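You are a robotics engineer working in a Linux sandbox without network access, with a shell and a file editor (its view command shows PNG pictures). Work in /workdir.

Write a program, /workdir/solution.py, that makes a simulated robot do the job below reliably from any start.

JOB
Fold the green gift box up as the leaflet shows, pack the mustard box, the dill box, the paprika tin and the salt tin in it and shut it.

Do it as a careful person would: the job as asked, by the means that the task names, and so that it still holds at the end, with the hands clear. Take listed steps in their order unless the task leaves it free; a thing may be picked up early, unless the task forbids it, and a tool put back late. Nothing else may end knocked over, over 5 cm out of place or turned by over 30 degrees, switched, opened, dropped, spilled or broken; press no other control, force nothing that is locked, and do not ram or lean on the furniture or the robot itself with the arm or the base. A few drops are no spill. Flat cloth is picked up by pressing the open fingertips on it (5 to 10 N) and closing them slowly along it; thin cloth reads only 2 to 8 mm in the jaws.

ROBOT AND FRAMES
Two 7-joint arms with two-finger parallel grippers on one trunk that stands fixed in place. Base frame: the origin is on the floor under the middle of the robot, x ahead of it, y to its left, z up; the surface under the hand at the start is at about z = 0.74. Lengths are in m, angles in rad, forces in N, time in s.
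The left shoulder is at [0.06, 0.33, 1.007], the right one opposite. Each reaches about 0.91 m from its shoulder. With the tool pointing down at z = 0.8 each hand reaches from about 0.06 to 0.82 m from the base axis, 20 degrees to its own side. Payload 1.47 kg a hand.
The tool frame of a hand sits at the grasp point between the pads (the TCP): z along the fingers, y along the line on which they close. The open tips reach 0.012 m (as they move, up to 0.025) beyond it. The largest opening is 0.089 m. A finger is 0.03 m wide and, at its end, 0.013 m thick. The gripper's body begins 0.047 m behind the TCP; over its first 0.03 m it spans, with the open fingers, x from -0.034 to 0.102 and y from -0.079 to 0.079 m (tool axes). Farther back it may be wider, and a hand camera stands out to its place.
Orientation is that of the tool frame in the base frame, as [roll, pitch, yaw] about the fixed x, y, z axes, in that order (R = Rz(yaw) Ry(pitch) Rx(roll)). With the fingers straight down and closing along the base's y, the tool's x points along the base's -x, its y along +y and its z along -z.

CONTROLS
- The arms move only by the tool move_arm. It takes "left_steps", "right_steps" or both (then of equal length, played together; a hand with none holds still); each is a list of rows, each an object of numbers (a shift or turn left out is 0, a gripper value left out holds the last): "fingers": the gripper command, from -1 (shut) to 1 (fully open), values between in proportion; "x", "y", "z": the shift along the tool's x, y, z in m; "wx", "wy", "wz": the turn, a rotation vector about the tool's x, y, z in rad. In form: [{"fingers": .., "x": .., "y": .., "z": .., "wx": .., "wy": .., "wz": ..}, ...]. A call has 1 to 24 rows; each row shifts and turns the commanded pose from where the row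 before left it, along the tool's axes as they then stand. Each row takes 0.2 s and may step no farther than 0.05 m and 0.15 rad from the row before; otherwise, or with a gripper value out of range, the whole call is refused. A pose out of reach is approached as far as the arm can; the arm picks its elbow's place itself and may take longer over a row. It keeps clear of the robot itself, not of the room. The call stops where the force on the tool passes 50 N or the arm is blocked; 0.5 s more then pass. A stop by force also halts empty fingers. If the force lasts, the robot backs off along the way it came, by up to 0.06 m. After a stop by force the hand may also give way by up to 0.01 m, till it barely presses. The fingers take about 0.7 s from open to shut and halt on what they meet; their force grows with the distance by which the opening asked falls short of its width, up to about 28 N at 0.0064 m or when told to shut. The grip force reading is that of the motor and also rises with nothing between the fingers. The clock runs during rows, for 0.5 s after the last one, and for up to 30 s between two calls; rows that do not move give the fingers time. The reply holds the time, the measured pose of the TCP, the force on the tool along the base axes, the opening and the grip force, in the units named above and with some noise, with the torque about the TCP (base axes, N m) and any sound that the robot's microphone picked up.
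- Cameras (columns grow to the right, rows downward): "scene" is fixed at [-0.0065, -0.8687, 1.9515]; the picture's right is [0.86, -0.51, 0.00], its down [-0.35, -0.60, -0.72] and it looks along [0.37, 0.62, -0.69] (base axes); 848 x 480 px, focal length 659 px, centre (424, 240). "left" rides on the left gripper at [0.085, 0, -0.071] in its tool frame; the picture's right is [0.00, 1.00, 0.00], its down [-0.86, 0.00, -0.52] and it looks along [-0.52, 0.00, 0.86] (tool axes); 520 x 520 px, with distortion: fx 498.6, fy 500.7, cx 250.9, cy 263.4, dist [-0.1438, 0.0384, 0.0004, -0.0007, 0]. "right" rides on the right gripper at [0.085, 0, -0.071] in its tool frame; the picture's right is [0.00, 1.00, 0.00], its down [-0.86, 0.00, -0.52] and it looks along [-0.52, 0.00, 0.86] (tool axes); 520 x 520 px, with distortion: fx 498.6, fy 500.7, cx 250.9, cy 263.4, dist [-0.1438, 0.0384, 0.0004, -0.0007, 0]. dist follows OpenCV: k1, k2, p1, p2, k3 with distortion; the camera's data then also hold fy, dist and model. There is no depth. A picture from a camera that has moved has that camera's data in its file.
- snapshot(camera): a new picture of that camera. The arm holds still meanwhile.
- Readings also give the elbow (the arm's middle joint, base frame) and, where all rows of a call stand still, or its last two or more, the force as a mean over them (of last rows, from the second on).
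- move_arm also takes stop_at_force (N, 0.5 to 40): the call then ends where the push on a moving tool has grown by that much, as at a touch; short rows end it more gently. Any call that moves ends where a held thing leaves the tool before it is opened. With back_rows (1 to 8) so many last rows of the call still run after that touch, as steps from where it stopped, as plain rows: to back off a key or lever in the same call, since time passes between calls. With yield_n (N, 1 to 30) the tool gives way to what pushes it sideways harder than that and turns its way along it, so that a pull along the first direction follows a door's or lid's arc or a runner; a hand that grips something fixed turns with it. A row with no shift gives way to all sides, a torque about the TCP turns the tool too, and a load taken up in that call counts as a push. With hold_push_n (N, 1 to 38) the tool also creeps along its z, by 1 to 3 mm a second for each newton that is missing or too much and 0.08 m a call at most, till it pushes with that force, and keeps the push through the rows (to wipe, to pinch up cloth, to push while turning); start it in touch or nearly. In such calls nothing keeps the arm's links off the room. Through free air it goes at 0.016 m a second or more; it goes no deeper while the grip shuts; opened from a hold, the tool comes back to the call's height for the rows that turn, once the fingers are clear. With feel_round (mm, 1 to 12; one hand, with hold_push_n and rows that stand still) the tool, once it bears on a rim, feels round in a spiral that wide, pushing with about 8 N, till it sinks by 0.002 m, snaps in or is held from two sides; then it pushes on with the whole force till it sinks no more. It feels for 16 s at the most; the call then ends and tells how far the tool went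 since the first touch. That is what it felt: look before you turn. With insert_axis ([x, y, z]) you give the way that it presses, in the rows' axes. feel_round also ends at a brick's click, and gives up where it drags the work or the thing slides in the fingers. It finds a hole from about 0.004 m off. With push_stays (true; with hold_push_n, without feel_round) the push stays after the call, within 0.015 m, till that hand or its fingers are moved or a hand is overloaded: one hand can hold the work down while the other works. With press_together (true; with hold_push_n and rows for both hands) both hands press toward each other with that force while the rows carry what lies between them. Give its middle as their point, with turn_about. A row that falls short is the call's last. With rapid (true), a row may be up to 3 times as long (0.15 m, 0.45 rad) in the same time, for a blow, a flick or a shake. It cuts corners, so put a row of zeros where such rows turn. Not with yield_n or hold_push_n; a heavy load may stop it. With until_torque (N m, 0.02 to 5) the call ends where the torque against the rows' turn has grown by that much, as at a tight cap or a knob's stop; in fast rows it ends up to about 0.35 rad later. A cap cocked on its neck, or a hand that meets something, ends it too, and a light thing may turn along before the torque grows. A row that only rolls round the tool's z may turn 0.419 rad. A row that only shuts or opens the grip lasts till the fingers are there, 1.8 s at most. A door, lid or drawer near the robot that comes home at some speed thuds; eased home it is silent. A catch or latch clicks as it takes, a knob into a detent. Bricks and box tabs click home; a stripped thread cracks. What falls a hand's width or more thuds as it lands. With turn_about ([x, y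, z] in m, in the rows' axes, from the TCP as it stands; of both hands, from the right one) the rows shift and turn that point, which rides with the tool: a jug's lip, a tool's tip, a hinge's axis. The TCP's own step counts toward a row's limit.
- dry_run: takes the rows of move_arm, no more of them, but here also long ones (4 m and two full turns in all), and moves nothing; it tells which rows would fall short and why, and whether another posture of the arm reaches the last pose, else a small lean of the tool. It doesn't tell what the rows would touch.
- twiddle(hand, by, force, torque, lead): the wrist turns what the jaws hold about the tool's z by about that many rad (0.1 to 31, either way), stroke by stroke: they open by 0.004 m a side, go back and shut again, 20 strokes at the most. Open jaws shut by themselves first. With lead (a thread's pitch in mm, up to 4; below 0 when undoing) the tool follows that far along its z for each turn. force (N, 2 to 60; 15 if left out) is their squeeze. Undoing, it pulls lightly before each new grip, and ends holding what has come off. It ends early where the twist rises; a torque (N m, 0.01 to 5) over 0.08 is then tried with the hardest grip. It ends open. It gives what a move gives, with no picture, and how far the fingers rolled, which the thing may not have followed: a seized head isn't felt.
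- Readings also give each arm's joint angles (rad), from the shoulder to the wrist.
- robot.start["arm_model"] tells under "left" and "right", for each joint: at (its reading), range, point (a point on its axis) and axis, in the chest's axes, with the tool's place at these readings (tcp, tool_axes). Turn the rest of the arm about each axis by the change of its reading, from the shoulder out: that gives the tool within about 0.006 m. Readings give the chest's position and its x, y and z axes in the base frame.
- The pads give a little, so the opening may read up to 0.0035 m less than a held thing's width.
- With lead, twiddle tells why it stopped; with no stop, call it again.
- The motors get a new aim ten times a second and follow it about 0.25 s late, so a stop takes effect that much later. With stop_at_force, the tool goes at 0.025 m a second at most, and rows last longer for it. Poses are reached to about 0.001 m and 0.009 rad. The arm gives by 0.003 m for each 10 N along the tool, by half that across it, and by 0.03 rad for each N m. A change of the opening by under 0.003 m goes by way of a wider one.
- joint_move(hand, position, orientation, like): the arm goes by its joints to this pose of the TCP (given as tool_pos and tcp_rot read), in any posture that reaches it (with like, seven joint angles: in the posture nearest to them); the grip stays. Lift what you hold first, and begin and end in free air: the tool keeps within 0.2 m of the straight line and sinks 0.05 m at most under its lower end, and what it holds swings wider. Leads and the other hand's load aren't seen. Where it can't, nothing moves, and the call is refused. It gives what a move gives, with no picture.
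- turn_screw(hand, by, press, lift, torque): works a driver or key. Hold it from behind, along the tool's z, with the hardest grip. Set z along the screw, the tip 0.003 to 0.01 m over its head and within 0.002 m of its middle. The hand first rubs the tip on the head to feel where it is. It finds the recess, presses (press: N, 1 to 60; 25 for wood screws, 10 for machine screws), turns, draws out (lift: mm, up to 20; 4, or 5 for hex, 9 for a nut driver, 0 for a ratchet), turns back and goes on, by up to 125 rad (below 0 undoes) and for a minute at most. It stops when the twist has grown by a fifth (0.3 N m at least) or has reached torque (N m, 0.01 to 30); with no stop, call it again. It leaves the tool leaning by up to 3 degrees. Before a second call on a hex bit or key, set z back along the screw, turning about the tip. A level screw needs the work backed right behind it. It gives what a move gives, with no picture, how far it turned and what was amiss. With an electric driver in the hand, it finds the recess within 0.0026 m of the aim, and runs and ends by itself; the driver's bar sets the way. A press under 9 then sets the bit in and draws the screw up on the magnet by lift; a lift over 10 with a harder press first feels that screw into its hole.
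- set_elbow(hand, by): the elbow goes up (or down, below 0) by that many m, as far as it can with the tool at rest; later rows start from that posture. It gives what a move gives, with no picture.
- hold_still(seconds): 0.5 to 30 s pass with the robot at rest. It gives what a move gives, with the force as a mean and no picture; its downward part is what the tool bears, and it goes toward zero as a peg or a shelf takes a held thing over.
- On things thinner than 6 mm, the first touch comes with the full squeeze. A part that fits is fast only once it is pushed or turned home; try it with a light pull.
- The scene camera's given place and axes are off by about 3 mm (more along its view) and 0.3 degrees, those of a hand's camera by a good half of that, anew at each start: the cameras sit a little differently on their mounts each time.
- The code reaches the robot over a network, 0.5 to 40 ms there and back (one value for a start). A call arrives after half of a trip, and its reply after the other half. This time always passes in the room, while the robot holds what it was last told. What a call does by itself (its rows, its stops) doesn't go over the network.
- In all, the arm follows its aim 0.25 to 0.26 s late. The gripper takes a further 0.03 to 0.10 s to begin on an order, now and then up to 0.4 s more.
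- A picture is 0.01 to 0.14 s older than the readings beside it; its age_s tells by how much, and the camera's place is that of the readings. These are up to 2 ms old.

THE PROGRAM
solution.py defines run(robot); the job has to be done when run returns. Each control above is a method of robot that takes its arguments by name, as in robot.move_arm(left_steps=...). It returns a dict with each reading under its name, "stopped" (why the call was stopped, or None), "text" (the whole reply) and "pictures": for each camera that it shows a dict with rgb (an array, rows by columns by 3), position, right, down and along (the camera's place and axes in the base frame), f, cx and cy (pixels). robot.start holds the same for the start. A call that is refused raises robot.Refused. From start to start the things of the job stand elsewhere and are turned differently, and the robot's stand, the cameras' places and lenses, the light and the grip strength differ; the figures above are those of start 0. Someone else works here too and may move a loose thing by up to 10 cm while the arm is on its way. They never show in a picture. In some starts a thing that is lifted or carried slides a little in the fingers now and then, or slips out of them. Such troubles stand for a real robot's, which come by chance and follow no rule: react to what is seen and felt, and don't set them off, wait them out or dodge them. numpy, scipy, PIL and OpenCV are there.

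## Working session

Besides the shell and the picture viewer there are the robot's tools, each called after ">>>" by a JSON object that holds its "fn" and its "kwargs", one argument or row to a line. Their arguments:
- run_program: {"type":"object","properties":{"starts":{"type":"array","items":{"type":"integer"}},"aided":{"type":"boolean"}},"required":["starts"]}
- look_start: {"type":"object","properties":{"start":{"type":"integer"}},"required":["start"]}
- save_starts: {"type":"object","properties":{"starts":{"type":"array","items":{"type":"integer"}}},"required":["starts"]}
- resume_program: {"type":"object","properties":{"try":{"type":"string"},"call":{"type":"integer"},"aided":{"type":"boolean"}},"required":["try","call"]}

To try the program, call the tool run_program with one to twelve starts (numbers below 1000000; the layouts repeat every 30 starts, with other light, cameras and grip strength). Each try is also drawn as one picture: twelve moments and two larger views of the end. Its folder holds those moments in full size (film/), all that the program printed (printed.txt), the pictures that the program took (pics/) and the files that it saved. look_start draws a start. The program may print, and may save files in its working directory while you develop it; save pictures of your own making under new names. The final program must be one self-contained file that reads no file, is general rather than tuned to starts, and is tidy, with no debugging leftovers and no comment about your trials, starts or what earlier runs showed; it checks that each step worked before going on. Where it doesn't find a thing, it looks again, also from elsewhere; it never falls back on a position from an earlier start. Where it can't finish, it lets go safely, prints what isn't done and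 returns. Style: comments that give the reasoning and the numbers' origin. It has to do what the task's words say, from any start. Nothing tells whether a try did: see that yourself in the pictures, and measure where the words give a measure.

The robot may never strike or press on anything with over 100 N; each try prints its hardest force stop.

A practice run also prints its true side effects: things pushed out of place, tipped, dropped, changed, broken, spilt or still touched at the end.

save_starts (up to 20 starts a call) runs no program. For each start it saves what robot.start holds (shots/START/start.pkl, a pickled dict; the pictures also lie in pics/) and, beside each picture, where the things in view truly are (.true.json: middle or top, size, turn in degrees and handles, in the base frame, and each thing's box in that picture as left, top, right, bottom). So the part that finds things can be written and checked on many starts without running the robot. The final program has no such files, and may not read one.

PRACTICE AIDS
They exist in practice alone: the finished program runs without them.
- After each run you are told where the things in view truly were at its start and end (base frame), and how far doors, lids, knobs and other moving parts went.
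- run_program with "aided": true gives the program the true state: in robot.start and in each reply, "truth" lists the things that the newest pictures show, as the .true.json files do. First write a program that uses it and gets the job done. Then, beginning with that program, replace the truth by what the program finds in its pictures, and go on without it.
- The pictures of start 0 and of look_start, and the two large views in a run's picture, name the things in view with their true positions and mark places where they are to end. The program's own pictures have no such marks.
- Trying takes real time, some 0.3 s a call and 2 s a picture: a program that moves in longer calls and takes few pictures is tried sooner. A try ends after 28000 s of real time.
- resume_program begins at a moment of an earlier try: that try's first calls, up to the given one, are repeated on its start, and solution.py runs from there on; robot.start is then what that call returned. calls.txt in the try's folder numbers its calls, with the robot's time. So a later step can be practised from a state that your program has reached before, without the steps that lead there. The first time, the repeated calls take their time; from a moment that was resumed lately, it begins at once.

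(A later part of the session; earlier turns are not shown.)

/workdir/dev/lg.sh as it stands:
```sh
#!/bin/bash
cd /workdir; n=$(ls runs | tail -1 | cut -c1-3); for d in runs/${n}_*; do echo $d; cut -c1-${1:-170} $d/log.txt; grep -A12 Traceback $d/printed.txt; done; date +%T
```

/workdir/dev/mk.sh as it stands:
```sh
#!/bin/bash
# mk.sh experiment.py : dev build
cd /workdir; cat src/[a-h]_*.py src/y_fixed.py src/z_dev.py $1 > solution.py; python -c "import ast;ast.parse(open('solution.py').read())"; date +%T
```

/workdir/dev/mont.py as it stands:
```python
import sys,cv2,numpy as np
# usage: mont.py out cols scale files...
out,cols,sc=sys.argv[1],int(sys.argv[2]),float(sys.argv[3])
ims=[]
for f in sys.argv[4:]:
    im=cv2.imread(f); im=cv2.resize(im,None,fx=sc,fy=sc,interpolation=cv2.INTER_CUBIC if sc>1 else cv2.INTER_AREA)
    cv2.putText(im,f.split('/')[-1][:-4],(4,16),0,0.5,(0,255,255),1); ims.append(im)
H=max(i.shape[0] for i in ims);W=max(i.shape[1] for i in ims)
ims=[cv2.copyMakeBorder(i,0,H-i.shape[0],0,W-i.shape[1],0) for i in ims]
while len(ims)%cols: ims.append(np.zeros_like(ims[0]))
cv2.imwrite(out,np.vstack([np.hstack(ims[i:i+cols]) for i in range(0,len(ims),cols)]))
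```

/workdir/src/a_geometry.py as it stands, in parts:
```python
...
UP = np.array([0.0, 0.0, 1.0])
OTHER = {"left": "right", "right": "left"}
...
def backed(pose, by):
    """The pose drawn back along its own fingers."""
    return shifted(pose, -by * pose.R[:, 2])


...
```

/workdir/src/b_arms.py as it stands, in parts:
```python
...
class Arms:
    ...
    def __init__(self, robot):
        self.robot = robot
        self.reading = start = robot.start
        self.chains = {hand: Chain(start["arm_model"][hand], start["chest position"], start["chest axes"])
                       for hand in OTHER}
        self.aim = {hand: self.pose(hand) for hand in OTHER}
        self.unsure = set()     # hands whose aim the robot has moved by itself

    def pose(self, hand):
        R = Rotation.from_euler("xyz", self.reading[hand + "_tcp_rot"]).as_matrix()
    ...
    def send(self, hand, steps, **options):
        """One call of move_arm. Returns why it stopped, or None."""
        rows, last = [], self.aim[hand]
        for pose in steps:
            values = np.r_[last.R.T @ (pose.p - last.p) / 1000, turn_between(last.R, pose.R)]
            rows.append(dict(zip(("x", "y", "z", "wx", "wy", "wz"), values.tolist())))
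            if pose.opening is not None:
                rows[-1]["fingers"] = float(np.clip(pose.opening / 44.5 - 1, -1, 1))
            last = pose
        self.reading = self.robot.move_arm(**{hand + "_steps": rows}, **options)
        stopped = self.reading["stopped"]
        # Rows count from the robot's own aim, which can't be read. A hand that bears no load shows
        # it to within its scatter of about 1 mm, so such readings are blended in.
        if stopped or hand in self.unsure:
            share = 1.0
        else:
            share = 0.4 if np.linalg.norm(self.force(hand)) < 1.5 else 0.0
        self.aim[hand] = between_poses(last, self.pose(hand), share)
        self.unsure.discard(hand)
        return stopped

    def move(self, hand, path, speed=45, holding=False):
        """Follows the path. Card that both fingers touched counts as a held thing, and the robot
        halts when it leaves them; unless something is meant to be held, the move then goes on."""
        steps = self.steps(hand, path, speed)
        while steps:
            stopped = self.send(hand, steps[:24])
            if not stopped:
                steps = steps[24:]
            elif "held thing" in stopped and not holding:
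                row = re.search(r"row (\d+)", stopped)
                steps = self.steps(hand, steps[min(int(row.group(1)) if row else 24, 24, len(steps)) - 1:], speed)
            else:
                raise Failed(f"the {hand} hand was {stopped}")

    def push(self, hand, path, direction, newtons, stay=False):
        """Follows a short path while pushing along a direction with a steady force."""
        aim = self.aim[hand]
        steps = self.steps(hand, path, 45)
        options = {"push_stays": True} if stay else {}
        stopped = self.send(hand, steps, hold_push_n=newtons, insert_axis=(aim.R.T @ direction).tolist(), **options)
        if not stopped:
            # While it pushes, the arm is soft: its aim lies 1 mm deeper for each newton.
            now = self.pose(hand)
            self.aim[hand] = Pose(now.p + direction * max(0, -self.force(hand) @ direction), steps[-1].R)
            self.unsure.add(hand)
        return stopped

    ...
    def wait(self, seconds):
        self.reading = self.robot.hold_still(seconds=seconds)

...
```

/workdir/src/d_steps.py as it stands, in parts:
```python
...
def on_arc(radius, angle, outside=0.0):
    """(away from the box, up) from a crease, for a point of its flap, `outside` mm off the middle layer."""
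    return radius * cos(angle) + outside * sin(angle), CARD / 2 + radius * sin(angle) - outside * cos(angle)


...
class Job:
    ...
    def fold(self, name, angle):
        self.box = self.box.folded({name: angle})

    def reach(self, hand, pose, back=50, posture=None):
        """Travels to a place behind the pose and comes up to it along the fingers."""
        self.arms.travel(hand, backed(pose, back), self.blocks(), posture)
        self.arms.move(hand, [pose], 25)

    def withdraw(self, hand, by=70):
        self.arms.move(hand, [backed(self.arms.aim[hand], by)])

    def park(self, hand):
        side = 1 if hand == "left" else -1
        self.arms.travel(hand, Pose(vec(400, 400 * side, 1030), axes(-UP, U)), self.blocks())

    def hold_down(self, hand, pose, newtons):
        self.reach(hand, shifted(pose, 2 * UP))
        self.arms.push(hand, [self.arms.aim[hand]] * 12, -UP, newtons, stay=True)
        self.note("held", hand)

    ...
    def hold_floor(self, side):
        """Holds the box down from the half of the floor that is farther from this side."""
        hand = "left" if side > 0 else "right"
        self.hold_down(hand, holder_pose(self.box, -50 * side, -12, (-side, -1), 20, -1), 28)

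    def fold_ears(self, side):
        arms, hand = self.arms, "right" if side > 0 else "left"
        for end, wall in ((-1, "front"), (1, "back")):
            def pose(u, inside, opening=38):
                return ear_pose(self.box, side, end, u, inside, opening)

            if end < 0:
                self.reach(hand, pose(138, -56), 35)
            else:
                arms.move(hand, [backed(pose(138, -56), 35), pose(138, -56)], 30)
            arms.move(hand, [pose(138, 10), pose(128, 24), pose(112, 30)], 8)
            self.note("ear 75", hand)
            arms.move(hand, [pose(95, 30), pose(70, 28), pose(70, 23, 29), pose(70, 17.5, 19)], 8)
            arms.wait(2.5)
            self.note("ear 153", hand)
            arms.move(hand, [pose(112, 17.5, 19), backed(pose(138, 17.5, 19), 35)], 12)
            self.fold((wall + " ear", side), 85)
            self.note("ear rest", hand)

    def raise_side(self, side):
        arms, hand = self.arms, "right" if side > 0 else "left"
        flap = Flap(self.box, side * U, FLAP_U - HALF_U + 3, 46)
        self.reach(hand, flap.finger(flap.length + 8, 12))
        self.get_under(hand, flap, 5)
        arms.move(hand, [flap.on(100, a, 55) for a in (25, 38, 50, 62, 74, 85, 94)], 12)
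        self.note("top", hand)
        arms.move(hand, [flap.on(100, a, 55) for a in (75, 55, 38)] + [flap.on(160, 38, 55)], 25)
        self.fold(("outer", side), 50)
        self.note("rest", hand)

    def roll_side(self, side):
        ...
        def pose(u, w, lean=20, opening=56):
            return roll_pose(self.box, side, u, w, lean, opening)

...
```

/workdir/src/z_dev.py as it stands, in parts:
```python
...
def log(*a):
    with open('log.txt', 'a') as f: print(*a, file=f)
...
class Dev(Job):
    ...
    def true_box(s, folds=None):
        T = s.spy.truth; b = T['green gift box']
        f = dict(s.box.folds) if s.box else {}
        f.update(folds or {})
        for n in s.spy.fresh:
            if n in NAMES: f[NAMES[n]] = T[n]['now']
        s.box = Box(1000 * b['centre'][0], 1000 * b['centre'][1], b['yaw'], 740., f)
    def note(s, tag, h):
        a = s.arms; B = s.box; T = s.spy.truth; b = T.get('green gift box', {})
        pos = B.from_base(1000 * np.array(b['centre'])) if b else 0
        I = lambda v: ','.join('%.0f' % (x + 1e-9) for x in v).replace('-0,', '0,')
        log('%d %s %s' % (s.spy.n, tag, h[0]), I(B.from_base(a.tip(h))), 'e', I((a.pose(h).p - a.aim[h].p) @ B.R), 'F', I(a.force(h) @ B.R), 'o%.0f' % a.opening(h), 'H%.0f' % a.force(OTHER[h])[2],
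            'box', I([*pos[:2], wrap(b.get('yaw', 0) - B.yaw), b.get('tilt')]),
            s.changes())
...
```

View /workdir/start0/pics/000_scene.png

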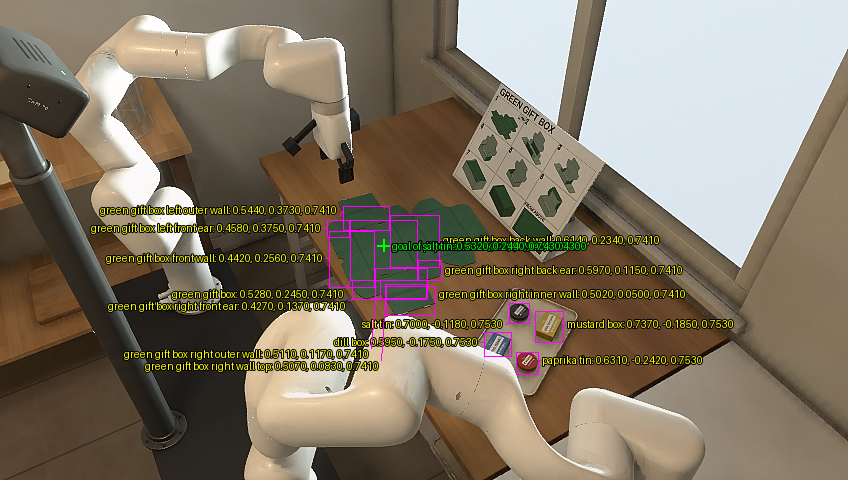

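```bash
cd /workdir
dev/lg.sh 150 | sed -n 1,75p; echo; tail -22 runs/020_start16/log.txt | cut -c1-150; tail -12 runs/020_start46/log.txt | cut -c1-150
```

```text
runs/021_start16
8 held l -33,21,9 e 0,0,26 F -6,8,26 o0 H0 box 0,-1,0,0 
10 table r 40,-140,0 e 0,0,0 F 0,1,0 o0 H29 box 0,-1,0,0 
11 edge r 40,-133,0 e 0,-8,0 F 1,-8,0 o0 H29 box 2,-1,0,0 
12 arc r 40,-132,11 e 0,-11,1 F 2,-12,-2 o0 H29 box 2,-1,1,0 fw=11
13 arc r 40,-126,29 e 0,-11,4 F 3,-12,1 o0 H30 box 2,-1,1,0 fw=28
15 edge2 r 39,-133,5 e 0,-5,0 F 0,-5,0 o0 H29 box 2,-1,1,0 fw=8
16 arc r 39,-129,20 e 0,-8,3 F 1,-9,1 o0 H30 box 2,-1,1,0 fw=23
17 arc r 39,-120,36 e 0,-8,6 F -1,-11,3 o0 H28 box 2,-1,1,0 fw=40
18 90 r 40,-72,49 e 0,0,0 F 2,-4,-2 o0 H31 box 2,0,1,0 fw=90
19 135 r 39,-37,39 e -1,0,2 F 0,-3,2 o0 H30 box 2,0,1,0 fw=133
21 deeper r 41,-7,35 e 1,3,11 F -6,-2,12 o0 H30 box 2,0,1,0 lfe=-28 fw=147 rfe=-28
22 149 r 42,-6,34 e 1,3,10 F -5,-1,11 o0 H30 box 2,0,2,0 lfe=-34 fw=148 rfe=-34
23 rest r 39,-39,112 e 0,1,1 F 0,-1,0 o0 H31 box 2,0,2,0 lfe=-16 fw=87 rfe=-16
29 grip 2.9 r -1,-55,31 e 0,1,0 F 0,0,-0 o3 H0 box 1,2,0,0 fw=90
32 carried r 0,-57,101 e 0,-1,0 F 0,1,-0 o45 H1 box 1,2,0,0 fw=87
37 held r 1,10,9 e 0,0,18 F -6,-5,18 o0 H-0 box 1,1,0,0 
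39 table l -1,304,0 e 0,0,0 F 0,-1,-0 o46 H20 box 2,2,0,0 
40 edge l 0,301,0 e 0,3,0 F 0,3,1 o46 H20 box 2,2,0,0 
41 tilt l -1,300,10 e 0,2,0 F -2,2,-0 o46 H21 box 2,2,0,0 bw=2 l=2
42 over l 4,300,4 e 0,3,0 F 1,3,-0 o46 H20 box 2,2,0,0 
43 lean l 4,281,16 e 0,2,0 F 0,2,0 o46 H20 box 2,1,0,0 bw=6 l=6 tf=2
44 under l -1,263,18 e 0,0,0 F 0,0,-0 o46 H19 box 2,1,0,0 bw=7
45 top l 2,51,184 e 2,1,0 F -1,1,0 o46 H20 box 3,1,0,0 bw=88 l=10 tf=3
46 rest l -1,270,148 e -1,-1,0 F 0,1,0 o46 H18 box 3,1,0,0 bw=38 l=1 tf=1
51 grip 3.4 l -2,180,98 e -1,0,-0 F 0,0,0 o3 H-0 box 0,0,0,0 tf=0
52 upright l 1,56,161 e 1,0,1 F 1,0,1 o3 H1 box 3,-14,0,2 bw=78 l=9 tf=1
53 carried l 0,57,159 e 0,0,-0 F 0,-1,0 o3 H-0 box 2,-13,0,1 bw=79
54 walk l -1,-70,125 e -1,0,2 F -1,1,3 o3 H-0 box 1,-29,0,0 bw=126 l=4 fw=86 tf=-1
55 walk l 0,-30,136 e 0,4,15 F -2,-3,23 o3 H-0 box 1,-26,0,0 lbe=-5 bw=140 l=-41 rbe=-5 tf=-2
56 deeper l 0,-30,133 e 0,3,17 F -2,-4,25 o3 H-0 box 1,-26,0,0 lbe=-12 bw=143 l=-46 rbe=-12
57 deeper l 0,-30,131 e 0,4,17 F -2,-6,28 o3 H0 box 1,-26,0,0 lbe=-20 bw=146 l=-50 rbe=-20 tf=-0
58 deeper l 0,-31,129 e 0,3,17 F -2,-5,27 o3 H0 box 1,-25,0,0 lbe=-27 bw=148 l=-52 rbe=-27
59 deeper l 0,-31,127 e 0,3,18 F -2,-5,28 o3 H0 box 1,-25,0,0 lbe=-32 bw=150 l=-55 rbe=-32 tf=1
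60 deeper l 0,-30,125 e 0,4,18 F -2,-6,30 o3 H-0 box 1,-25,0,0 lbe=-41 bw=153 l=-58 rbe=-41
61 deeper l 0,-31,121 e 0,3,16 F -1,-6,27 o3 H0 box 1,-25,0,0 lbe=-54 bw=156 l=-62 rbe=-54
62 deeper l 0,-32,116 e 0,2,13 F -2,-6,23 o3 H-0 box 1,-25,0,0 lbe=-72 bw=161 l=-68 rbe=-72 tf=2
63 top l 0,-32,114 e 0,2,11 F -1,-6,21 o3 H0 box 1,-25,0,0 lbe=-78 rbe=-78
64 walk l 1,57,156 e 0,1,1 F -1,0,-1 o3 H-0 box 2,-14,0,2 lbe=-43 bw=100 l=-30 rbe=-43 tf=0
64 back l 1,57,156 e 0,1,1 F -1,0,-1 o3 H-0 box 2,-14,0,2 
66 rest l 0,107,233 e 0,-1,-0 F 0,-1,-0 o89 H-0 box 2,11,0,0 bw=93 l=-31
70 held r 35,-2,7 e 0,0,22 F 6,-6,22 o0 H-0 box -2,2,0,0 bw=92
73 ear 75 l -113,-45,22 e -1,0,0 F -1,-1,-0 o38 H28 box -1,2,0,0 lfe=76 fw=91
75 ear 153 l -70,-48,22 e 0,0,0 F -1,0,-0 o19 H28 box -1,2,0,0 lfe=154 fw=87
76 ear rest l -169,-49,39 e 0,0,0 F 1,0,-1 o19 H26 box -2,3,0,0 lfe=88 fw=84
78 ear 75 l -111,46,22 e 1,0,-0 F 0,0,1 o38 H26 box -2,3,0,0 lbe=81
80 ear 153 l -70,50,21 e 0,1,-1 F -1,2,0 o20 H26 box -2,2,0,0 lbe=153 bw=91
82 ear rest l -168,48,39 e 1,0,0 F 0,0,-1 o19 H28 box -3,1,1,0 lbe=87 bw=90
88 held l -39,0,7 e 0,0,25 F 1,-10,25 o0 H0 box 0,1,0,0 l=-36
91 ear 75 r 113,-45,22 e 1,0,-0 F 1,0,-1 o38 H27 box 0,1,0,0 fw=91 rfe=75
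93 ear 153 r 70,-49,22 e 0,0,-0 F -1,0,-1 o20 H27 box 0,1,0,0 fw=89 rfe=152
94 ear rest r 169,-48,38 e 0,0,0 F 0,0,1 o19 H26 box 0,1,0,0 rfe=86
96 ear 75 r 117,46,23 e 5,1,1 F 5,0,2 o42 H29 box -2,5,2,0 bw=70 rbe=39
99 ear 153 r 69,48,23 e -1,0,1 F 1,-2,0 o18 H28 box -5,9,4,0 bw=63 rbe=142
100 ear rest r 168,48,40 e 0,0,1 F 1,0,-0 o18 H29 box -5,9,4,0 bw=69 rbe=80
104 table r 251,0,0 e 0,0,0 F 0,1,-1 o45 H28 box 0,0,0,0 
105 edge r 245,0,0 e 3,0,0 F 3,-1,1 o45 H28 box 0,0,0,0 
106 tilt r 244,1,9 e 3,0,0 F 3,1,0 o45 H28 box 0,0,0,0 row=4 rwt=3 riw=3
107 over r 245,-4,3 e 5,0,0 F 5,0,0 o45 H28 box 0,0,0,0 row=3 rwt=4 riw=4
108 lean r 223,-3,17 e 0,0,0 F 0,0,-1 o45 H28 box 0,0,0,0 row=11 rwt=7 riw=7
109 under r 208,1,17 e 0,0,0 F 2,0,-0 o45 H29 box 0,0,0,0 row=12
110 top r 100,0,89 e -1,-1,0 F 2,-1,0 o45 H28 box 0,0,0,0 fw=87 rbe=91 rfe=90 row=90 riw=6
111 rest r 234,-2,87 e 0,-1,0 F -1,1,-0 o45 H28 box 0,0,0,0 rfe=86 rwt=1 riw=1
114 over r 78,-21,57 e -1,1,2 F 1,2,5 o58 H27 box 0,1,0,0 bw=70 rbe=101 rfe=90 rwt=63 riw=19
115 down r 82,-22,42 e -5,0,12 F 1,-2,14 o43 H26 box 0,1,0,0 rbe=91 row=90 rwt=35 riw=98
117 in r 84,-21,41 e -12,0,17 F -12,6,17 o43 H28 box 1,1,0,0 rbe=89 rwt=29 riw=107
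119 pinch 10 r 84,-21,41 e -12,0,17 F -11,6,17 o43 H27 box 1,1,0,0 rwt=28 riw=108
120 pinch r 85,-22,41 e -12,0,17 F -11,6,17 o43 H27 box 1,1,0,0 
123 rolled r 86,-24,124 e 0,-1,-0 F 0,0,0 o51 H28 box 1,1,0,0 rfe=86 row=50 rwt=30 riw=59
runs/021_start46
8 held l -33,21,8 e 0,0,26 F -5,8,26 o0 H-0 box 0,-1,0,0 
10 table r 39,-140,-0 e 0,0,0 F -1,0,2 o0 H30 box 0,-1,0,0 
11 edge r 39,-133,0 e 0,-7,0 F 1,-7,1 o0 H30 box 0,-1,0,0 
12 arc r 39,-132,11 e 0,-11,1 F 3,-12,-1 o0 H31 box 0,-1,0,0 fw=10
13 arc r 40,-126,30 e 0,-12,4 F 3,-12,2 o0 H30 box 1,-1,1,0 fw=29

78 ear rest l -168,47,39 e 1,1,1 F 0,0,-1 o18 box -7,0,3,0 lbe=89 bw=82
84 held l -40,-2,7 e 0,0,17 F 1,-6,17 o0 box -1,1,0,0 l=-24
87 ear 75 r 112,-47,23 e 1,-2,1 F 2,1,1 o38 box -1,2,0,0 fw=90 rfe=74
89 ear 153 r 71,-49,21 e 1,-1,-1 F 0,1,1 o19 box -1,2,0,0 fw=87 rfe=151
90 ear rest r 170,-46,39 e 1,0,0 F 0,0,0 o19 box -1,3,0,0 fw=90 rfe=87
92 ear 75 r 113,45,23 e 0,0,0 F 0,1,1 o38 box -1,3,0,0 bw=90 rbe=77
94 ear 153 r 72,50,21 e 2,1,-1 F 0,4,0 o18 box 0,2,-1,0 rbe=153
96 ear rest r 169,46,39 e 0,0,0 F 0,0,0 o19 box 1,0,-3,0 bw=82 rbe=88
100 table r 252,0,-0 e 0,0,0 F -1,0,-1 o46 box 1,0,-3,0 
101 edge r 247,1,-0 e 3,0,0 F 3,-1,1 o46 box 1,1,-3,0 
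102 tilt r 246,2,9 e 3,0,0 F 3,0,1 o46 box 0,1,-3,0 row=4 rwt=3 riw=2
103 over r 243,-4,3 e 3,0,0 F 3,0,-0 o46 box 0,1,-3,0 
104 lean r 222,-3,17 e 0,0,0 F 0,0,-1 o46 box -1,2,-2,0 row=11 rwt=7 riw=7
105 under r 208,1,18 e 0,0,0 F 1,0,-1 o46 box -1,2,-2,0 row=13
106 top r 101,-1,90 e 0,-1,0 F 0,-1,0 o46 box -1,2,-2,0 rbe=90 rfe=90 row=90 rwt=6 riw=5
107 rest r 233,0,87 e 0,0,0 F 0,1,0 o46 box -1,2,-2,0 rfe=87 rwt=1 riw=1
110 over r 78,-21,58 e -1,1,4 F 2,2,3 o57 box -1,2,-2,0 rfe=90 rwt=66 riw=15
111 down r 87,-23,31 e 0,-1,2 F -2,0,2 o37 box -1,2,-2,0 rwt=68 riw=82
113 in r 95,-22,24 e -1,0,1 F -4,2,-1 o15 box -1,2,-2,0 riw=112
115 pinch 10 r 95,-22,24 e -2,0,1 F -5,2,-1 o13 box -1,2,-3,0 rwt=67 riw=113
116 pinch r 95,-21,24 e -2,1,1 F -5,2,0 o12 box -1,3,-2,0 
119 rolled r 88,-20,125 e 1,1,0 F -1,0,-0 o50 box -1,3,-2,0 rfe=87 row=88 rwt=37 riw=64
96 tilt r 237,1,9 e 4,0,0 F 4,0,0 o46 box -3,8,4,0 row=2 rwt=2 riw=2
97 over r 241,-3,4 e 4,0,0 F 4,1,1 o46 box -3,8,4,0 
98 lean r 221,-3,16 e 2,0,0 F 2,0,0 o46 box -3,8,4,0 row=10 rwt=6 riw=6
99 under r 208,0,18 e 0,0,0 F 1,-1,-0 o46 box -4,9,5,0 row=12
100 top r 100,-3,90 e -1,-2,1 F 2,-3,2 o47 box -5,13,8,0 bw=39 rbe=87 row=87 rwt=7
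101 rest r 235,0,88 e 1,0,1 F 0,0,1 o46 box -5,13,8,0 rwt=1 riw=1
104 over r 76,-23,65 e -4,-1,10 F 1,-6,15 o56 box -5,13,8,0 rbe=89 rfe=89 row=89
105 down r 79,-22,56 e -8,-2,26 F 8,-17,36 o38 box -5,14,8,0 fw=85 rbe=94 rfe=145 row=94 rwt=4 riw=9
107 in r 83,-22,56 e -13,-1,33 F 3,-16,42 o31 box -5,14,8,0 
109 pinch 10 r 83,-22,56 e -13,-1,33 F 4,-16,44 o31 box -5,14,8,0 
110 pinch r 83,-21,56 e -13,-1,33 F 4,-16,44 o31 box -5,14,8,0 
113 rolled r 87,-21,122 e 1,1,-1 F 0,0,1 o50 box -6,14,8,0 fw=82 rbe=84 rfe=88 row=51 riw=15
```

```bash
cd /workdir; python - <<'E'
import re
s=open('src/d_steps.py').read()
old=s[s.index("            if end < 0:\n                self.reach(hand, pose(138, -56), 35)"):s.index("    def raise_side")]
new='''            if end < 0:
                self.reach(hand, pose(124, -58), 45)
            else:
                arms.move(hand, [backed(pose(124, -58), 45), pose(124, -58)], 30)
            arms.move(hand, [pose(124, -42), pose(132, -28), pose(138, -12), pose(138, 10), pose(128, 24), pose(112, 30)], 8)
            self.note("ear 75", hand)
            arms.move(hand, [pose(95, 30), pose(70, 28), pose(70, 23, 29), pose(70, 17.5, 19)], 8)
            arms.wait(2.5)
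            self.note("ear 153", hand)
            arms.move(hand, [pose(112, 17.5, 19)], 12)
            self.note("ear rest", hand)
            arms.move(hand, [pose(115, -25, 19), pose(85, -25, 19), pose(85, -12, 19)], 15)
            arms.move(hand, [pose(85, -6, 19)] * 3, 3)
            self.note("nudge", hand)
            arms.move(hand, [pose(85, -20, 19), backed(pose(124, -20, 19), 45)], 20)
            self.fold((wall + " ear", side), 85)
            self.note("nudged", hand)

'''
s=s.replace(old,new)
open('src/d_steps.py','w').write(s)
E
cat > dev/x4.py <<'E'
def experiment(j):
    j.true_box({'front':87,'back':91,'lid':-31}); j.arms.unsure.add('right')
    j.fold_ears(-1); j.withdraw('right', 100); j.park('right'); j.true_box()
    j.hold_floor(1); j.true_box(); j.fold_ears(1); j.true_box()
    j.raise_side(1); j.true_box(); j.roll_side(1)
E
dev/mk.sh dev/x4.py
```

```text
12:31:40
```

>>> {"fn": "resume_program", "kwargs": {
  "try": "021_start16",
  "call": 70,
  "aided": true
}}

```text
start 16: the program ran to its end; ended at 184 s after 7 calls; force stops 1, the hardest at 50 N; side effects: gift box is still touched; gift box front is still touched; gift box left front ear is still touched; picture: runs/022_start16/film.png
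truly, at the start (base frame, m): green gift box middle [0.526, 0.138, 0.741], turned 35.0 degrees; mustard box middle [0.627, -0.094, 0.753], turned -41.0 degrees; green gift box inside top [0.524, 0.141, 0.743], turned 35.0 degrees; dill box middle [0.66, -0.232, 0.753], turned -41.0 degrees; paprika tin middle [0.713, -0.178, 0.753], turned -50.0 degrees; salt tin middle [0.574, -0.148, 0.753], turned -50.0 degrees; green gift box left back ear middle [0.379, 0.138, 0.741], turned to 0.0 degrees (shut 90.0, open 0.0); green gift box back wall middle [0.476, 0.209, 0.741], turned to -0.0 degrees (shut 90.0, open 0.0); green gift box left outer wall middle [0.421, 0.063, 0.741], turned to -0.0 degrees (shut 90.0, open 0.0); green gift box left lid wing middle [0.337, 0.216, 0.741], turned to -0.0 degrees (shut 90.0, open 0.0); green gift box lid middle [0.426, 0.279, 0.741], turned to -0.0 degrees (shut 90.0, open 0.0); green gift box left wall top middle [0.393, 0.044, 0.741], turned to -0.0 degrees (shut 90.0, open 0.0); green gift box left inner wall middle [0.366, 0.024, 0.741], turned to -0.0 degrees (shut 90.0, open 0.0); green gift box left front ear middle [0.478, -0.001, 0.741], turned to -0.0 degrees (shut 90.0, open 0.0); green gift box front wall middle [0.576, 0.067, 0.741], turned to 0.0 degrees (shut 90.0, open 0.0); green gift box right back ear middle [0.574, 0.277, 0.741], turned to 0.0 degrees (shut 90.0, open 0.0)
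truly, at the end (base frame, m): green gift box middle [0.539, 0.257, 0.741], turned -90.0 degrees; mustard box middle [0.627, -0.094, 0.753], turned -41.0 degrees; green gift box inside top [0.543, 0.257, 0.743], turned -90.0 degrees; dill box middle [0.66, -0.232, 0.753], turned -41.0 degrees; paprika tin middle [0.713, -0.178, 0.753], turned -50.0 degrees; salt tin middle [0.574, -0.148, 0.753], turned -50.0 degrees; green gift box left front ear middle [0.497, 0.332, 0.771], turned to 140.7 degrees (shut 90.0, open 0.0); green gift box front wall middle [0.482, 0.256, 0.772], turned to 88.3 degrees (shut 90.0, open 0.0); green gift box left outer wall middle [0.538, 0.386, 0.742], turned to 0.1 degrees (shut 90.0, open 0.0); green gift box back wall middle [0.595, 0.257, 0.772], turned to 91.1 degrees (shut 90.0, open 0.0); green gift box left wall top middle [0.538, 0.42, 0.742], turned to 0.2 degrees (shut 90.0, open 0.0); green gift box right outer wall middle [0.54, 0.128, 0.742], turned to 0.2 degrees (shut 90.0, open 0.0); green gift box right front ear middle [0.476, 0.137, 0.77], turned to -15.4 degrees (shut 90.0, open 0.0); green gift box left inner wall middle [0.538, 0.453, 0.742], turned to -0.0 degrees (shut 90.0, open 0.0); green gift box right back ear middle [0.613, 0.144, 0.771], turned to -43.8 degrees (shut 90.0, open 0.0); green gift box left back ear middle [0.611, 0.37, 0.771], turned to -43.7 degrees (shut 90.0, open 0.0)
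truly, parts that move: green gift box left back ear turns from 90 (shut) to 0 (open) degrees: 0 at the start, -78.5 to 0 on the way, -43.7 at the end; green gift box back wall turns from 90 (shut) to 0 (open) degrees: -0 at the start, -0 to 162.4 on the way, 91.1 at the end; green gift box left outer wall turns from 90 (shut) to 0 (open) degrees: -0 at the start, -0 to 0.2 on the way, 0.1 at the end; green gift box left lid wing turns from 90 (shut) to 0 (open) degrees: -0 at the start, -0 to -0 on the way, 0 at the end; green gift box lid turns from 90 (shut) to 0 (open) degrees: -0 at the start, -68.4 to 9.3 on the way, -31.9 at the end; green gift box left wall top turns from 90 (shut) to 0 (open) degrees: -0 at the start, -0 to 0.2 on the way, 0.2 at the end; green gift box left inner wall turns from 90 (shut) to 0 (open) degrees: -0 at the start, -0 to -0 on the way, -0 at the end; green gift box left front ear turns from 90 (shut) to 0 (open) degrees: -0 at the start, -33.9 to 152.5 on the way, 140.7 at the end
```

```bash
cd /workdir; dev/lg.sh 200; cat runs/022_start16/calls.txt | tail -9 | cut -c1-250
```

```text
runs/022_start16
3 ear 75 l -113,-44,23 e 0,1,0 F -1,-1,-0 o38 H26 box -1,1,0,0 fw=92 bw=92 rfe=-15 rbe=-44 l=-32 lfe=76 lbe=-44
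5 ear 153 l -71,-48,21 e 0,0,-0 F 0,0,1 o19 H27 box -1,1,0,0 fw=88 lfe=152
FAILED the left hand was stopped in row 3 (right hand): the force on the tool passed its limit at 50 N (the readings are from after the stop); the commanded pose is now the measured one
12:38:51
69 163.9 s move_arm
70 166.8 s move_arm
71 171.9 s move_arm
72 172.8 s move_arm
73 176.7 s move_arm
74 179.8 s move_arm
75 182.8 s hold_still
76 183.7 s move_arm
77 183.7 s snapshot
```

View /workdir/runs/022_start16/film.png

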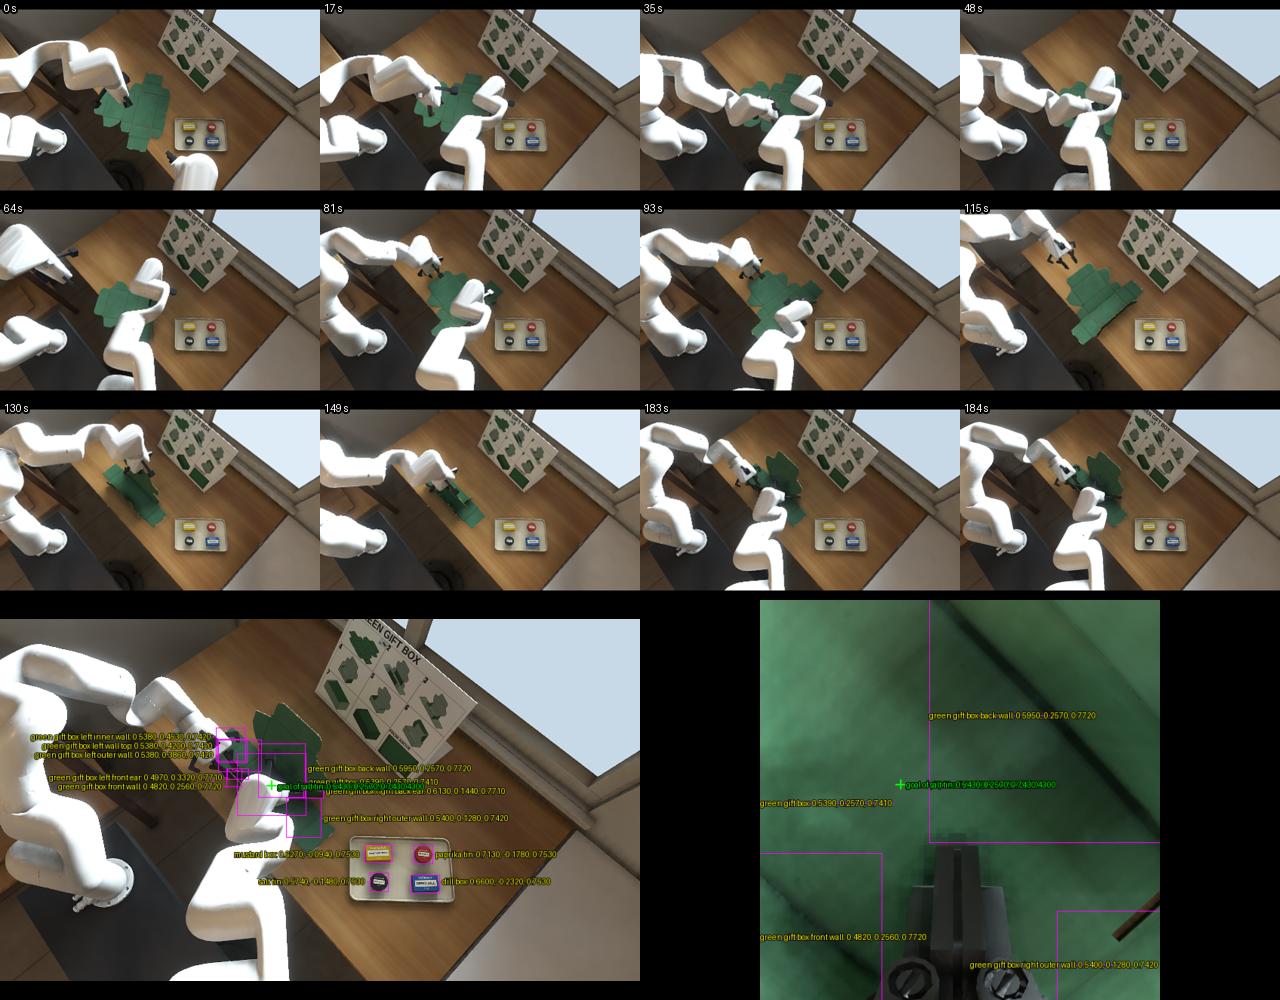

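```bash
cd /workdir; ls runs/022_start16 runs/022_start16/*/ ; cat runs/022_start16/printed.txt | tail; sed -n 60,90p runs/021_start16/calls.txt
```

```text
runs/022_start16:
calls.txt
film
film.png
log.txt
pics
printed.txt
solution.py

runs/022_start16/film/:
00_0s.png
01_17s.png
02_35s.png
03_48s.png
04_64s.png
05_81s.png
06_93s.png
07_115s.png
08_130s.png
09_149s.png
10_183s.png
11_184s.png

runs/022_start16/pics/:
102_scene.json
102_scene.png
60 138.5 s move_arm
61 139.6 s move_arm
62 140.7 s move_arm
63 147.2 s hold_still
64 149.9 s move_arm
65 151.2 s move_arm
66 152.1 s move_arm
67 157.8 s move_arm
68 159.3 s move_arm
69 160.3 s move_arm
70 163.3 s move_arm
71 167.6 s move_arm
72 169.2 s move_arm
73 172.7 s move_arm
74 176.6 s move_arm
75 179.6 s hold_still
76 181.9 s move_arm
77 185.0 s move_arm
78 188.5 s move_arm
79 191.7 s move_arm
80 194.7 s hold_still
81 195.8 s move_arm
82 197.9 s move_arm
83 199.2 s move_arm
84 204.6 s move_arm
85 205.3 s move_arm
86 209.4 s move_arm
87 210.4 s move_arm
88 213.3 s move_arm
89 218.5 s move_arm
90 219.4 s move_arm
```

```bash
cd /workdir; python - <<'E'
s=open('src/b_arms.py').read()
s=s.replace('''        self.unsure = set()     # hands whose aim the robot has moved by itself
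''','''        self.unsure = set()     # hands whose aim the robot has moved by itself
        self.holding = {}       # the force with which a hand holds the work down
''')
s=s.replace('''        rows, last = [], self.aim[hand]
        for pose in steps:''','''        rows, last = [], self.aim[hand]
        self.holding.pop(hand, None)
        for pose in steps:''')
s=s.replace('''            elif "held thing" in stopped and not holding:
                row''','''            elif "held thing" in stopped and not holding or self.hold_again(OTHER[hand], stopped):
                row''')
s=s.replace('''    def push(self, hand, path''','''    def hold_down(self, hand, newtons):
        self.push(hand, [self.aim[hand]] * 12, -UP, newtons, stay=True)
        self.holding[hand] = newtons

    def hold_again(self, hand, stopped):
        """A jolt on the hand that holds the work down ends its push; it is then taken up anew."""
        if hand not in self.holding or f"({hand} hand)" not in stopped:
            return False
        self.aim[hand] = self.pose(hand)
        self.hold_down(hand, 0.8 * self.holding[hand])
        return True

    def push(self, hand, path''')
open('src/b_arms.py','w').write(s)
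s=open('src/d_steps.py').read()
s=s.replace("self.arms.push(hand, [self.arms.aim[hand]] * 12, -UP, newtons, stay=True)","self.arms.hold_down(hand, newtons)")
s=s.replace("(-side, -1), 20, -1), 28)","(-side, -1), 20, -1), 22)")
open('src/d_steps.py','w').write(s)
s=open('src/z_dev.py').read()
s=s.replace("        return r\n    def __getattr__","        if r.get('stopped'): log('   STOP', r['stopped'][:110], [np.round(r.get(h + '_ft_force', 0)) for h in OTHER])\n        return r\n    def __getattr__")
open('src/z_dev.py','w').write(s)
E
sed -i "s/j.arms.unsure.add('right')/j.arms.unsure.add('right'); j.arms.holding['right']=28/" dev/x4.py
dev/mk.sh dev/x4.py
```

```text
12:39:32
```

>>> {"fn": "resume_program", "kwargs": {
  "try": "021_start16",
  "call": 70,
  "aided": true
}}

```text
start 16: the program ran to its end; ended at 313 s after 66 calls; force stops 0; side effects: gift box is still touched; picture: runs/023_start16/film.png
truly, at the start (base frame, m): green gift box middle [0.526, 0.138, 0.741], turned 35.0 degrees; mustard box middle [0.627, -0.094, 0.753], turned -41.0 degrees; green gift box inside top [0.524, 0.141, 0.743], turned 35.0 degrees; dill box middle [0.66, -0.232, 0.753], turned -41.0 degrees; paprika tin middle [0.713, -0.178, 0.753], turned -50.0 degrees; salt tin middle [0.574, -0.148, 0.753], turned -50.0 degrees; green gift box left back ear middle [0.379, 0.138, 0.741], turned to 0.0 degrees (shut 90.0, open 0.0); green gift box back wall middle [0.476, 0.209, 0.741], turned to -0.0 degrees (shut 90.0, open 0.0); green gift box left outer wall middle [0.421, 0.063, 0.741], turned to -0.0 degrees (shut 90.0, open 0.0); green gift box left lid wing middle [0.337, 0.216, 0.741], turned to -0.0 degrees (shut 90.0, open 0.0);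 green gift box lid middle [0.426, 0.279, 0.741], turned to -0.0 degrees (shut 90.0, open 0.0); green gift box left wall top middle [0.393, 0.044, 0.741], turned to -0.0 degrees (shut 90.0, open 0.0); green gift box left inner wall middle [0.366, 0.024, 0.741], turned to -0.0 degrees (shut 90.0, open 0.0); green gift box left front ear middle [0.478, -0.001, 0.741], turned to -0.0 degrees (shut 90.0, open 0.0); green gift box front wall middle [0.576, 0.067, 0.741], turned to 0.0 degrees (shut 90.0, open 0.0); green gift box right back ear middle [0.574, 0.277, 0.741], turned to 0.0 degrees (shut 90.0, open 0.0)
truly, at the end (base frame, m): green gift box middle [0.54, 0.264, 0.741], turned -90.0 degrees; mustard box middle [0.627, -0.094, 0.753], turned -41.0 degrees; green gift box inside top [0.544, 0.264, 0.743], turned -90.0 degrees; dill box middle [0.66, -0.232, 0.753], turned -41.0 degrees; paprika tin middle [0.713, -0.178, 0.753], turned -50.0 degrees; salt tin middle [0.574, -0.148, 0.753], turned -50.0 degrees; green gift box left front ear middle [0.506, 0.36, 0.772], turned to 87.9 degrees (shut 90.0, open 0.0); green gift box front wall middle [0.482, 0.264, 0.772], turned to 87.4 degrees (shut 90.0, open 0.0); green gift box back wall middle [0.596, 0.265, 0.772], turned to 90.7 degrees (shut 90.0, open 0.0); green gift box left outer wall middle [0.539, 0.393, 0.742], turned to 0.2 degrees (shut 90.0, open 0.0); green gift box right wall top middle [0.541, 0.169, 0.803], turned to 78.6 degrees (shut 90.0, open 0.0); green gift box right inner wall middle [0.541, 0.173, 0.774], turned to 100.6 degrees (shut 90.0, open 0.0); green gift box left wall top middle [0.539, 0.427, 0.742], turned to -0.2 degrees (shut 90.0, open 0.0); green gift box right outer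 wall middle [0.541, 0.166, 0.772], turned to 89.6 degrees (shut 90.0, open 0.0); green gift box right lid wing middle [0.63, 0.155, 0.847], turned to 0.0 degrees (shut 90.0, open 0.0); green gift box lid middle [0.628, 0.265, 0.847], turned to -37.3 degrees (shut 90.0, open 0.0)
truly, parts that move: green gift box left back ear turns from 90 (shut) to 0 (open) degrees: 0 at the start, 0 to 0 on the way, 0 at the end; green gift box back wall turns from 90 (shut) to 0 (open) degrees: -0 at the start, -0 to 92.4 on the way, 90.7 at the end; green gift box left outer wall turns from 90 (shut) to 0 (open) degrees: -0 at the start, -0 to 0.2 on the way, 0.2 at the end; green gift box left lid wing turns from 90 (shut) to 0 (open) degrees: -0 at the start, -0 to -0 on the way, 0 at the end; green gift box lid turns from 90 (shut) to 0 (open) degrees: -0 at the start, -37.3 to -0 on the way, -37.3 at the end; green gift box left wall top turns from 90 (shut) to 0 (open) degrees: -0 at the start, -0.2 to 0.1 on the way, -0.2 at the end; green gift box left inner wall turns from 90 (shut) to 0 (open) degrees: -0 at the start, -0 to -0 on the way, -0 at the end; green gift box left front ear turns from 90 (shut) to 0 (open) degrees: -0 at the start, -15.4 to 154.9 on the way, 87.9 at the end
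```

```bash
cd /workdir; dev/lg.sh 200
```

```text
runs/023_start16
3 ear 75 l -112,-45,23 e 0,0,0 F -1,0,-0 o38 H27 box -1,1,0,0 fw=92 bw=92 rbe=-44 l=-32 lfe=77
5 ear 153 l -70,-48,22 e 0,0,-0 F -1,-1,0 o18 H27 box -1,1,0,0 fw=90 lfe=155
6 ear rest l -112,-49,23 e 0,0,0 F 0,0,-0 o18 H27 box -1,2,0,0 fw=86 lfe=88
8 nudge l -86,-73,22 e -1,-1,-0 F -1,-3,-0 o18 H27 box -1,2,-1,0 fw=92
9 nudged l -163,-85,43 e 0,0,-0 F 0,0,-0 o18 H27 box -1,2,-1,0 fw=88
11 ear 75 l -112,45,21 e 0,0,-0 F 0,1,-1 o38 H27 box -1,2,-1,0 
13 ear 153 l -70,50,22 e 0,1,-0 F 0,4,-0 o20 H27 box -2,2,0,0 bw=91
   STOP stopped in row 3 (left hand): the held thing left the tool; the commanded pose is now the measured one [array([ 0.,  0., -1.]), array([-4., -4., 26.])]
15 ear rest l -112,48,21 e 0,0,-0 F 1,0,-0 o19 H28 box -3,1,1,0 
17 nudge l -86,73,23 e -1,1,1 F -1,5,-1 o18 H27 box -3,0,1,0 bw=92
18 nudged l -164,86,44 e 0,0,0 F 0,0,-1 o19 H28 box -3,0,1,0 l=-36
23 held l -41,-1,7 e 0,0,20 F 0,-8,20 o0 H0 box 0,1,0,0 
26 ear 75 r 112,-47,23 e 0,-1,1 F 1,1,1 o38 H21 box 0,0,0,0 fw=90
28 ear 153 r 71,-50,23 e 1,-1,1 F 0,0,0 o17 H22 box 0,0,0,0 fw=89
29 ear rest r 113,-50,23 e 0,-1,1 F 0,1,-0 o19 H22 box 0,1,0,0 fw=85
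31 nudge r 86,-72,23 e 1,0,1 F 0,-2,1 o19 H21 box -1,2,1,0 fw=92 bw=91
32 nudged r 165,-86,42 e 1,0,-1 F 0,0,-0 o19 H21 box -1,2,1,0 fw=88
34 ear 75 r 113,45,22 e 1,0,0 F 1,0,-1 o38 H21 box -1,3,1,0 rbe=76
36 ear 153 r 70,50,22 e 0,2,0 F -1,4,0 o19 H22 box 0,2,0,0 rbe=152
   STOP stopped in row 3 (right hand): the held thing left the tool; the commanded pose is now the measured one [array([-4., -2., 22.]), array([-0., -1.,  0.])]
38 ear rest r 112,49,21 e 0,0,-1 F 0,-1,-0 o18 H21 box 0,0,-1,0 bw=90 rbe=87
40 nudge r 86,74,21 e 1,2,-1 F -1,3,-1 o18 H22 box 0,0,-1,0 bw=92
41 nudged r 165,86,43 e 1,0,-0 F 0,-1,-0 o18 H22 box 0,0,-1,0 
   STOP stopped in row 4 (right hand): the force on the tool changed by as much as was asked; the commanded pose now l [array([-5., -2., 22.]), array([-0.,  0., -0.])]
45 table r 251,-1,0 e 0,0,0 F 0,0,-0 o46 H22 box 0,1,0,0 l=-37
46 edge r 246,0,0 e 4,0,0 F 4,0,1 o45 H21 box 0,1,0,0 
47 tilt r 244,1,10 e 3,0,0 F 3,1,-0 o45 H20 box 0,1,0,0 row=4 rwt=3 riw=3
48 over r 245,-4,3 e 5,0,0 F 5,0,0 o45 H22 box 0,1,0,0 
49 lean r 223,-4,16 e 0,0,0 F -1,-1,0 o45 H21 box 0,1,0,0 row=10 rwt=7 riw=7
50 under r 207,1,19 e 0,0,0 F -1,0,-1 o45 H21 box 0,1,0,0 row=13
51 top r 102,1,90 e 1,1,1 F 1,-1,-1 o45 H22 box 0,1,0,0 bw=91 row=90 rbe=90 rwt=5 riw=4
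52 rest r 236,-1,87 e 2,-1,0 F 0,0,0 o45 H22 box 0,1,0,0 rbe=87 rwt=1 riw=1
55 over r 80,-23,54 e 0,-1,-0 F 2,0,2 o57 H21 box -1,1,0,0 row=90 rbe=90 rwt=77 riw=11
56 down r 87,-23,29 e 0,-1,-0 F -2,0,2 o35 H22 box -1,1,0,0 rwt=99 riw=47
58 in r 91,-23,28 e -5,-1,5 F -5,1,6 o21 H23 box 0,1,0,0 rwt=81 riw=85
60 pinch 10 r 92,-23,28 e -4,-1,6 F -2,-2,7 o18 H22 box 0,1,0,0 rbe=92 rwt=74 riw=96
61 pinch r 92,-23,28 e -4,-1,6 F -2,-2,8 o18 H22 box 0,1,0,0 
64 rolled r 85,-23,126 e -1,-1,-1 F -1,-1,-0 o50 H21 box -1,2,0,0 rbe=90 rwt=79 riw=101
12:46:11
```

```bash
cd /workdir; ls runs/023_start16/pics/*.png; python dev/mont.py dev/m.png 3 1.0 runs/023_start16/pics/*.png; sed -n 125,140p runs/023_start16/calls.txt
```

```text
runs/023_start16/pics/161_right.png
runs/023_start16/pics/164_right.png
runs/023_start16/pics/167_right.png
runs/023_start16/pics/170_right.png
runs/023_start16/pics/171_scene.png
125 302.6 s move_arm
126 304.8 s move_arm
127 304.8 s snapshot
128 307.0 s move_arm
129 307.0 s snapshot
130 308.3 s move_arm
131 309.0 s move_arm
132 309.0 s snapshot
133 310.9 s move_arm
134 312.7 s move_arm
135 312.7 s snapshot
136 312.7 s snapshot
```

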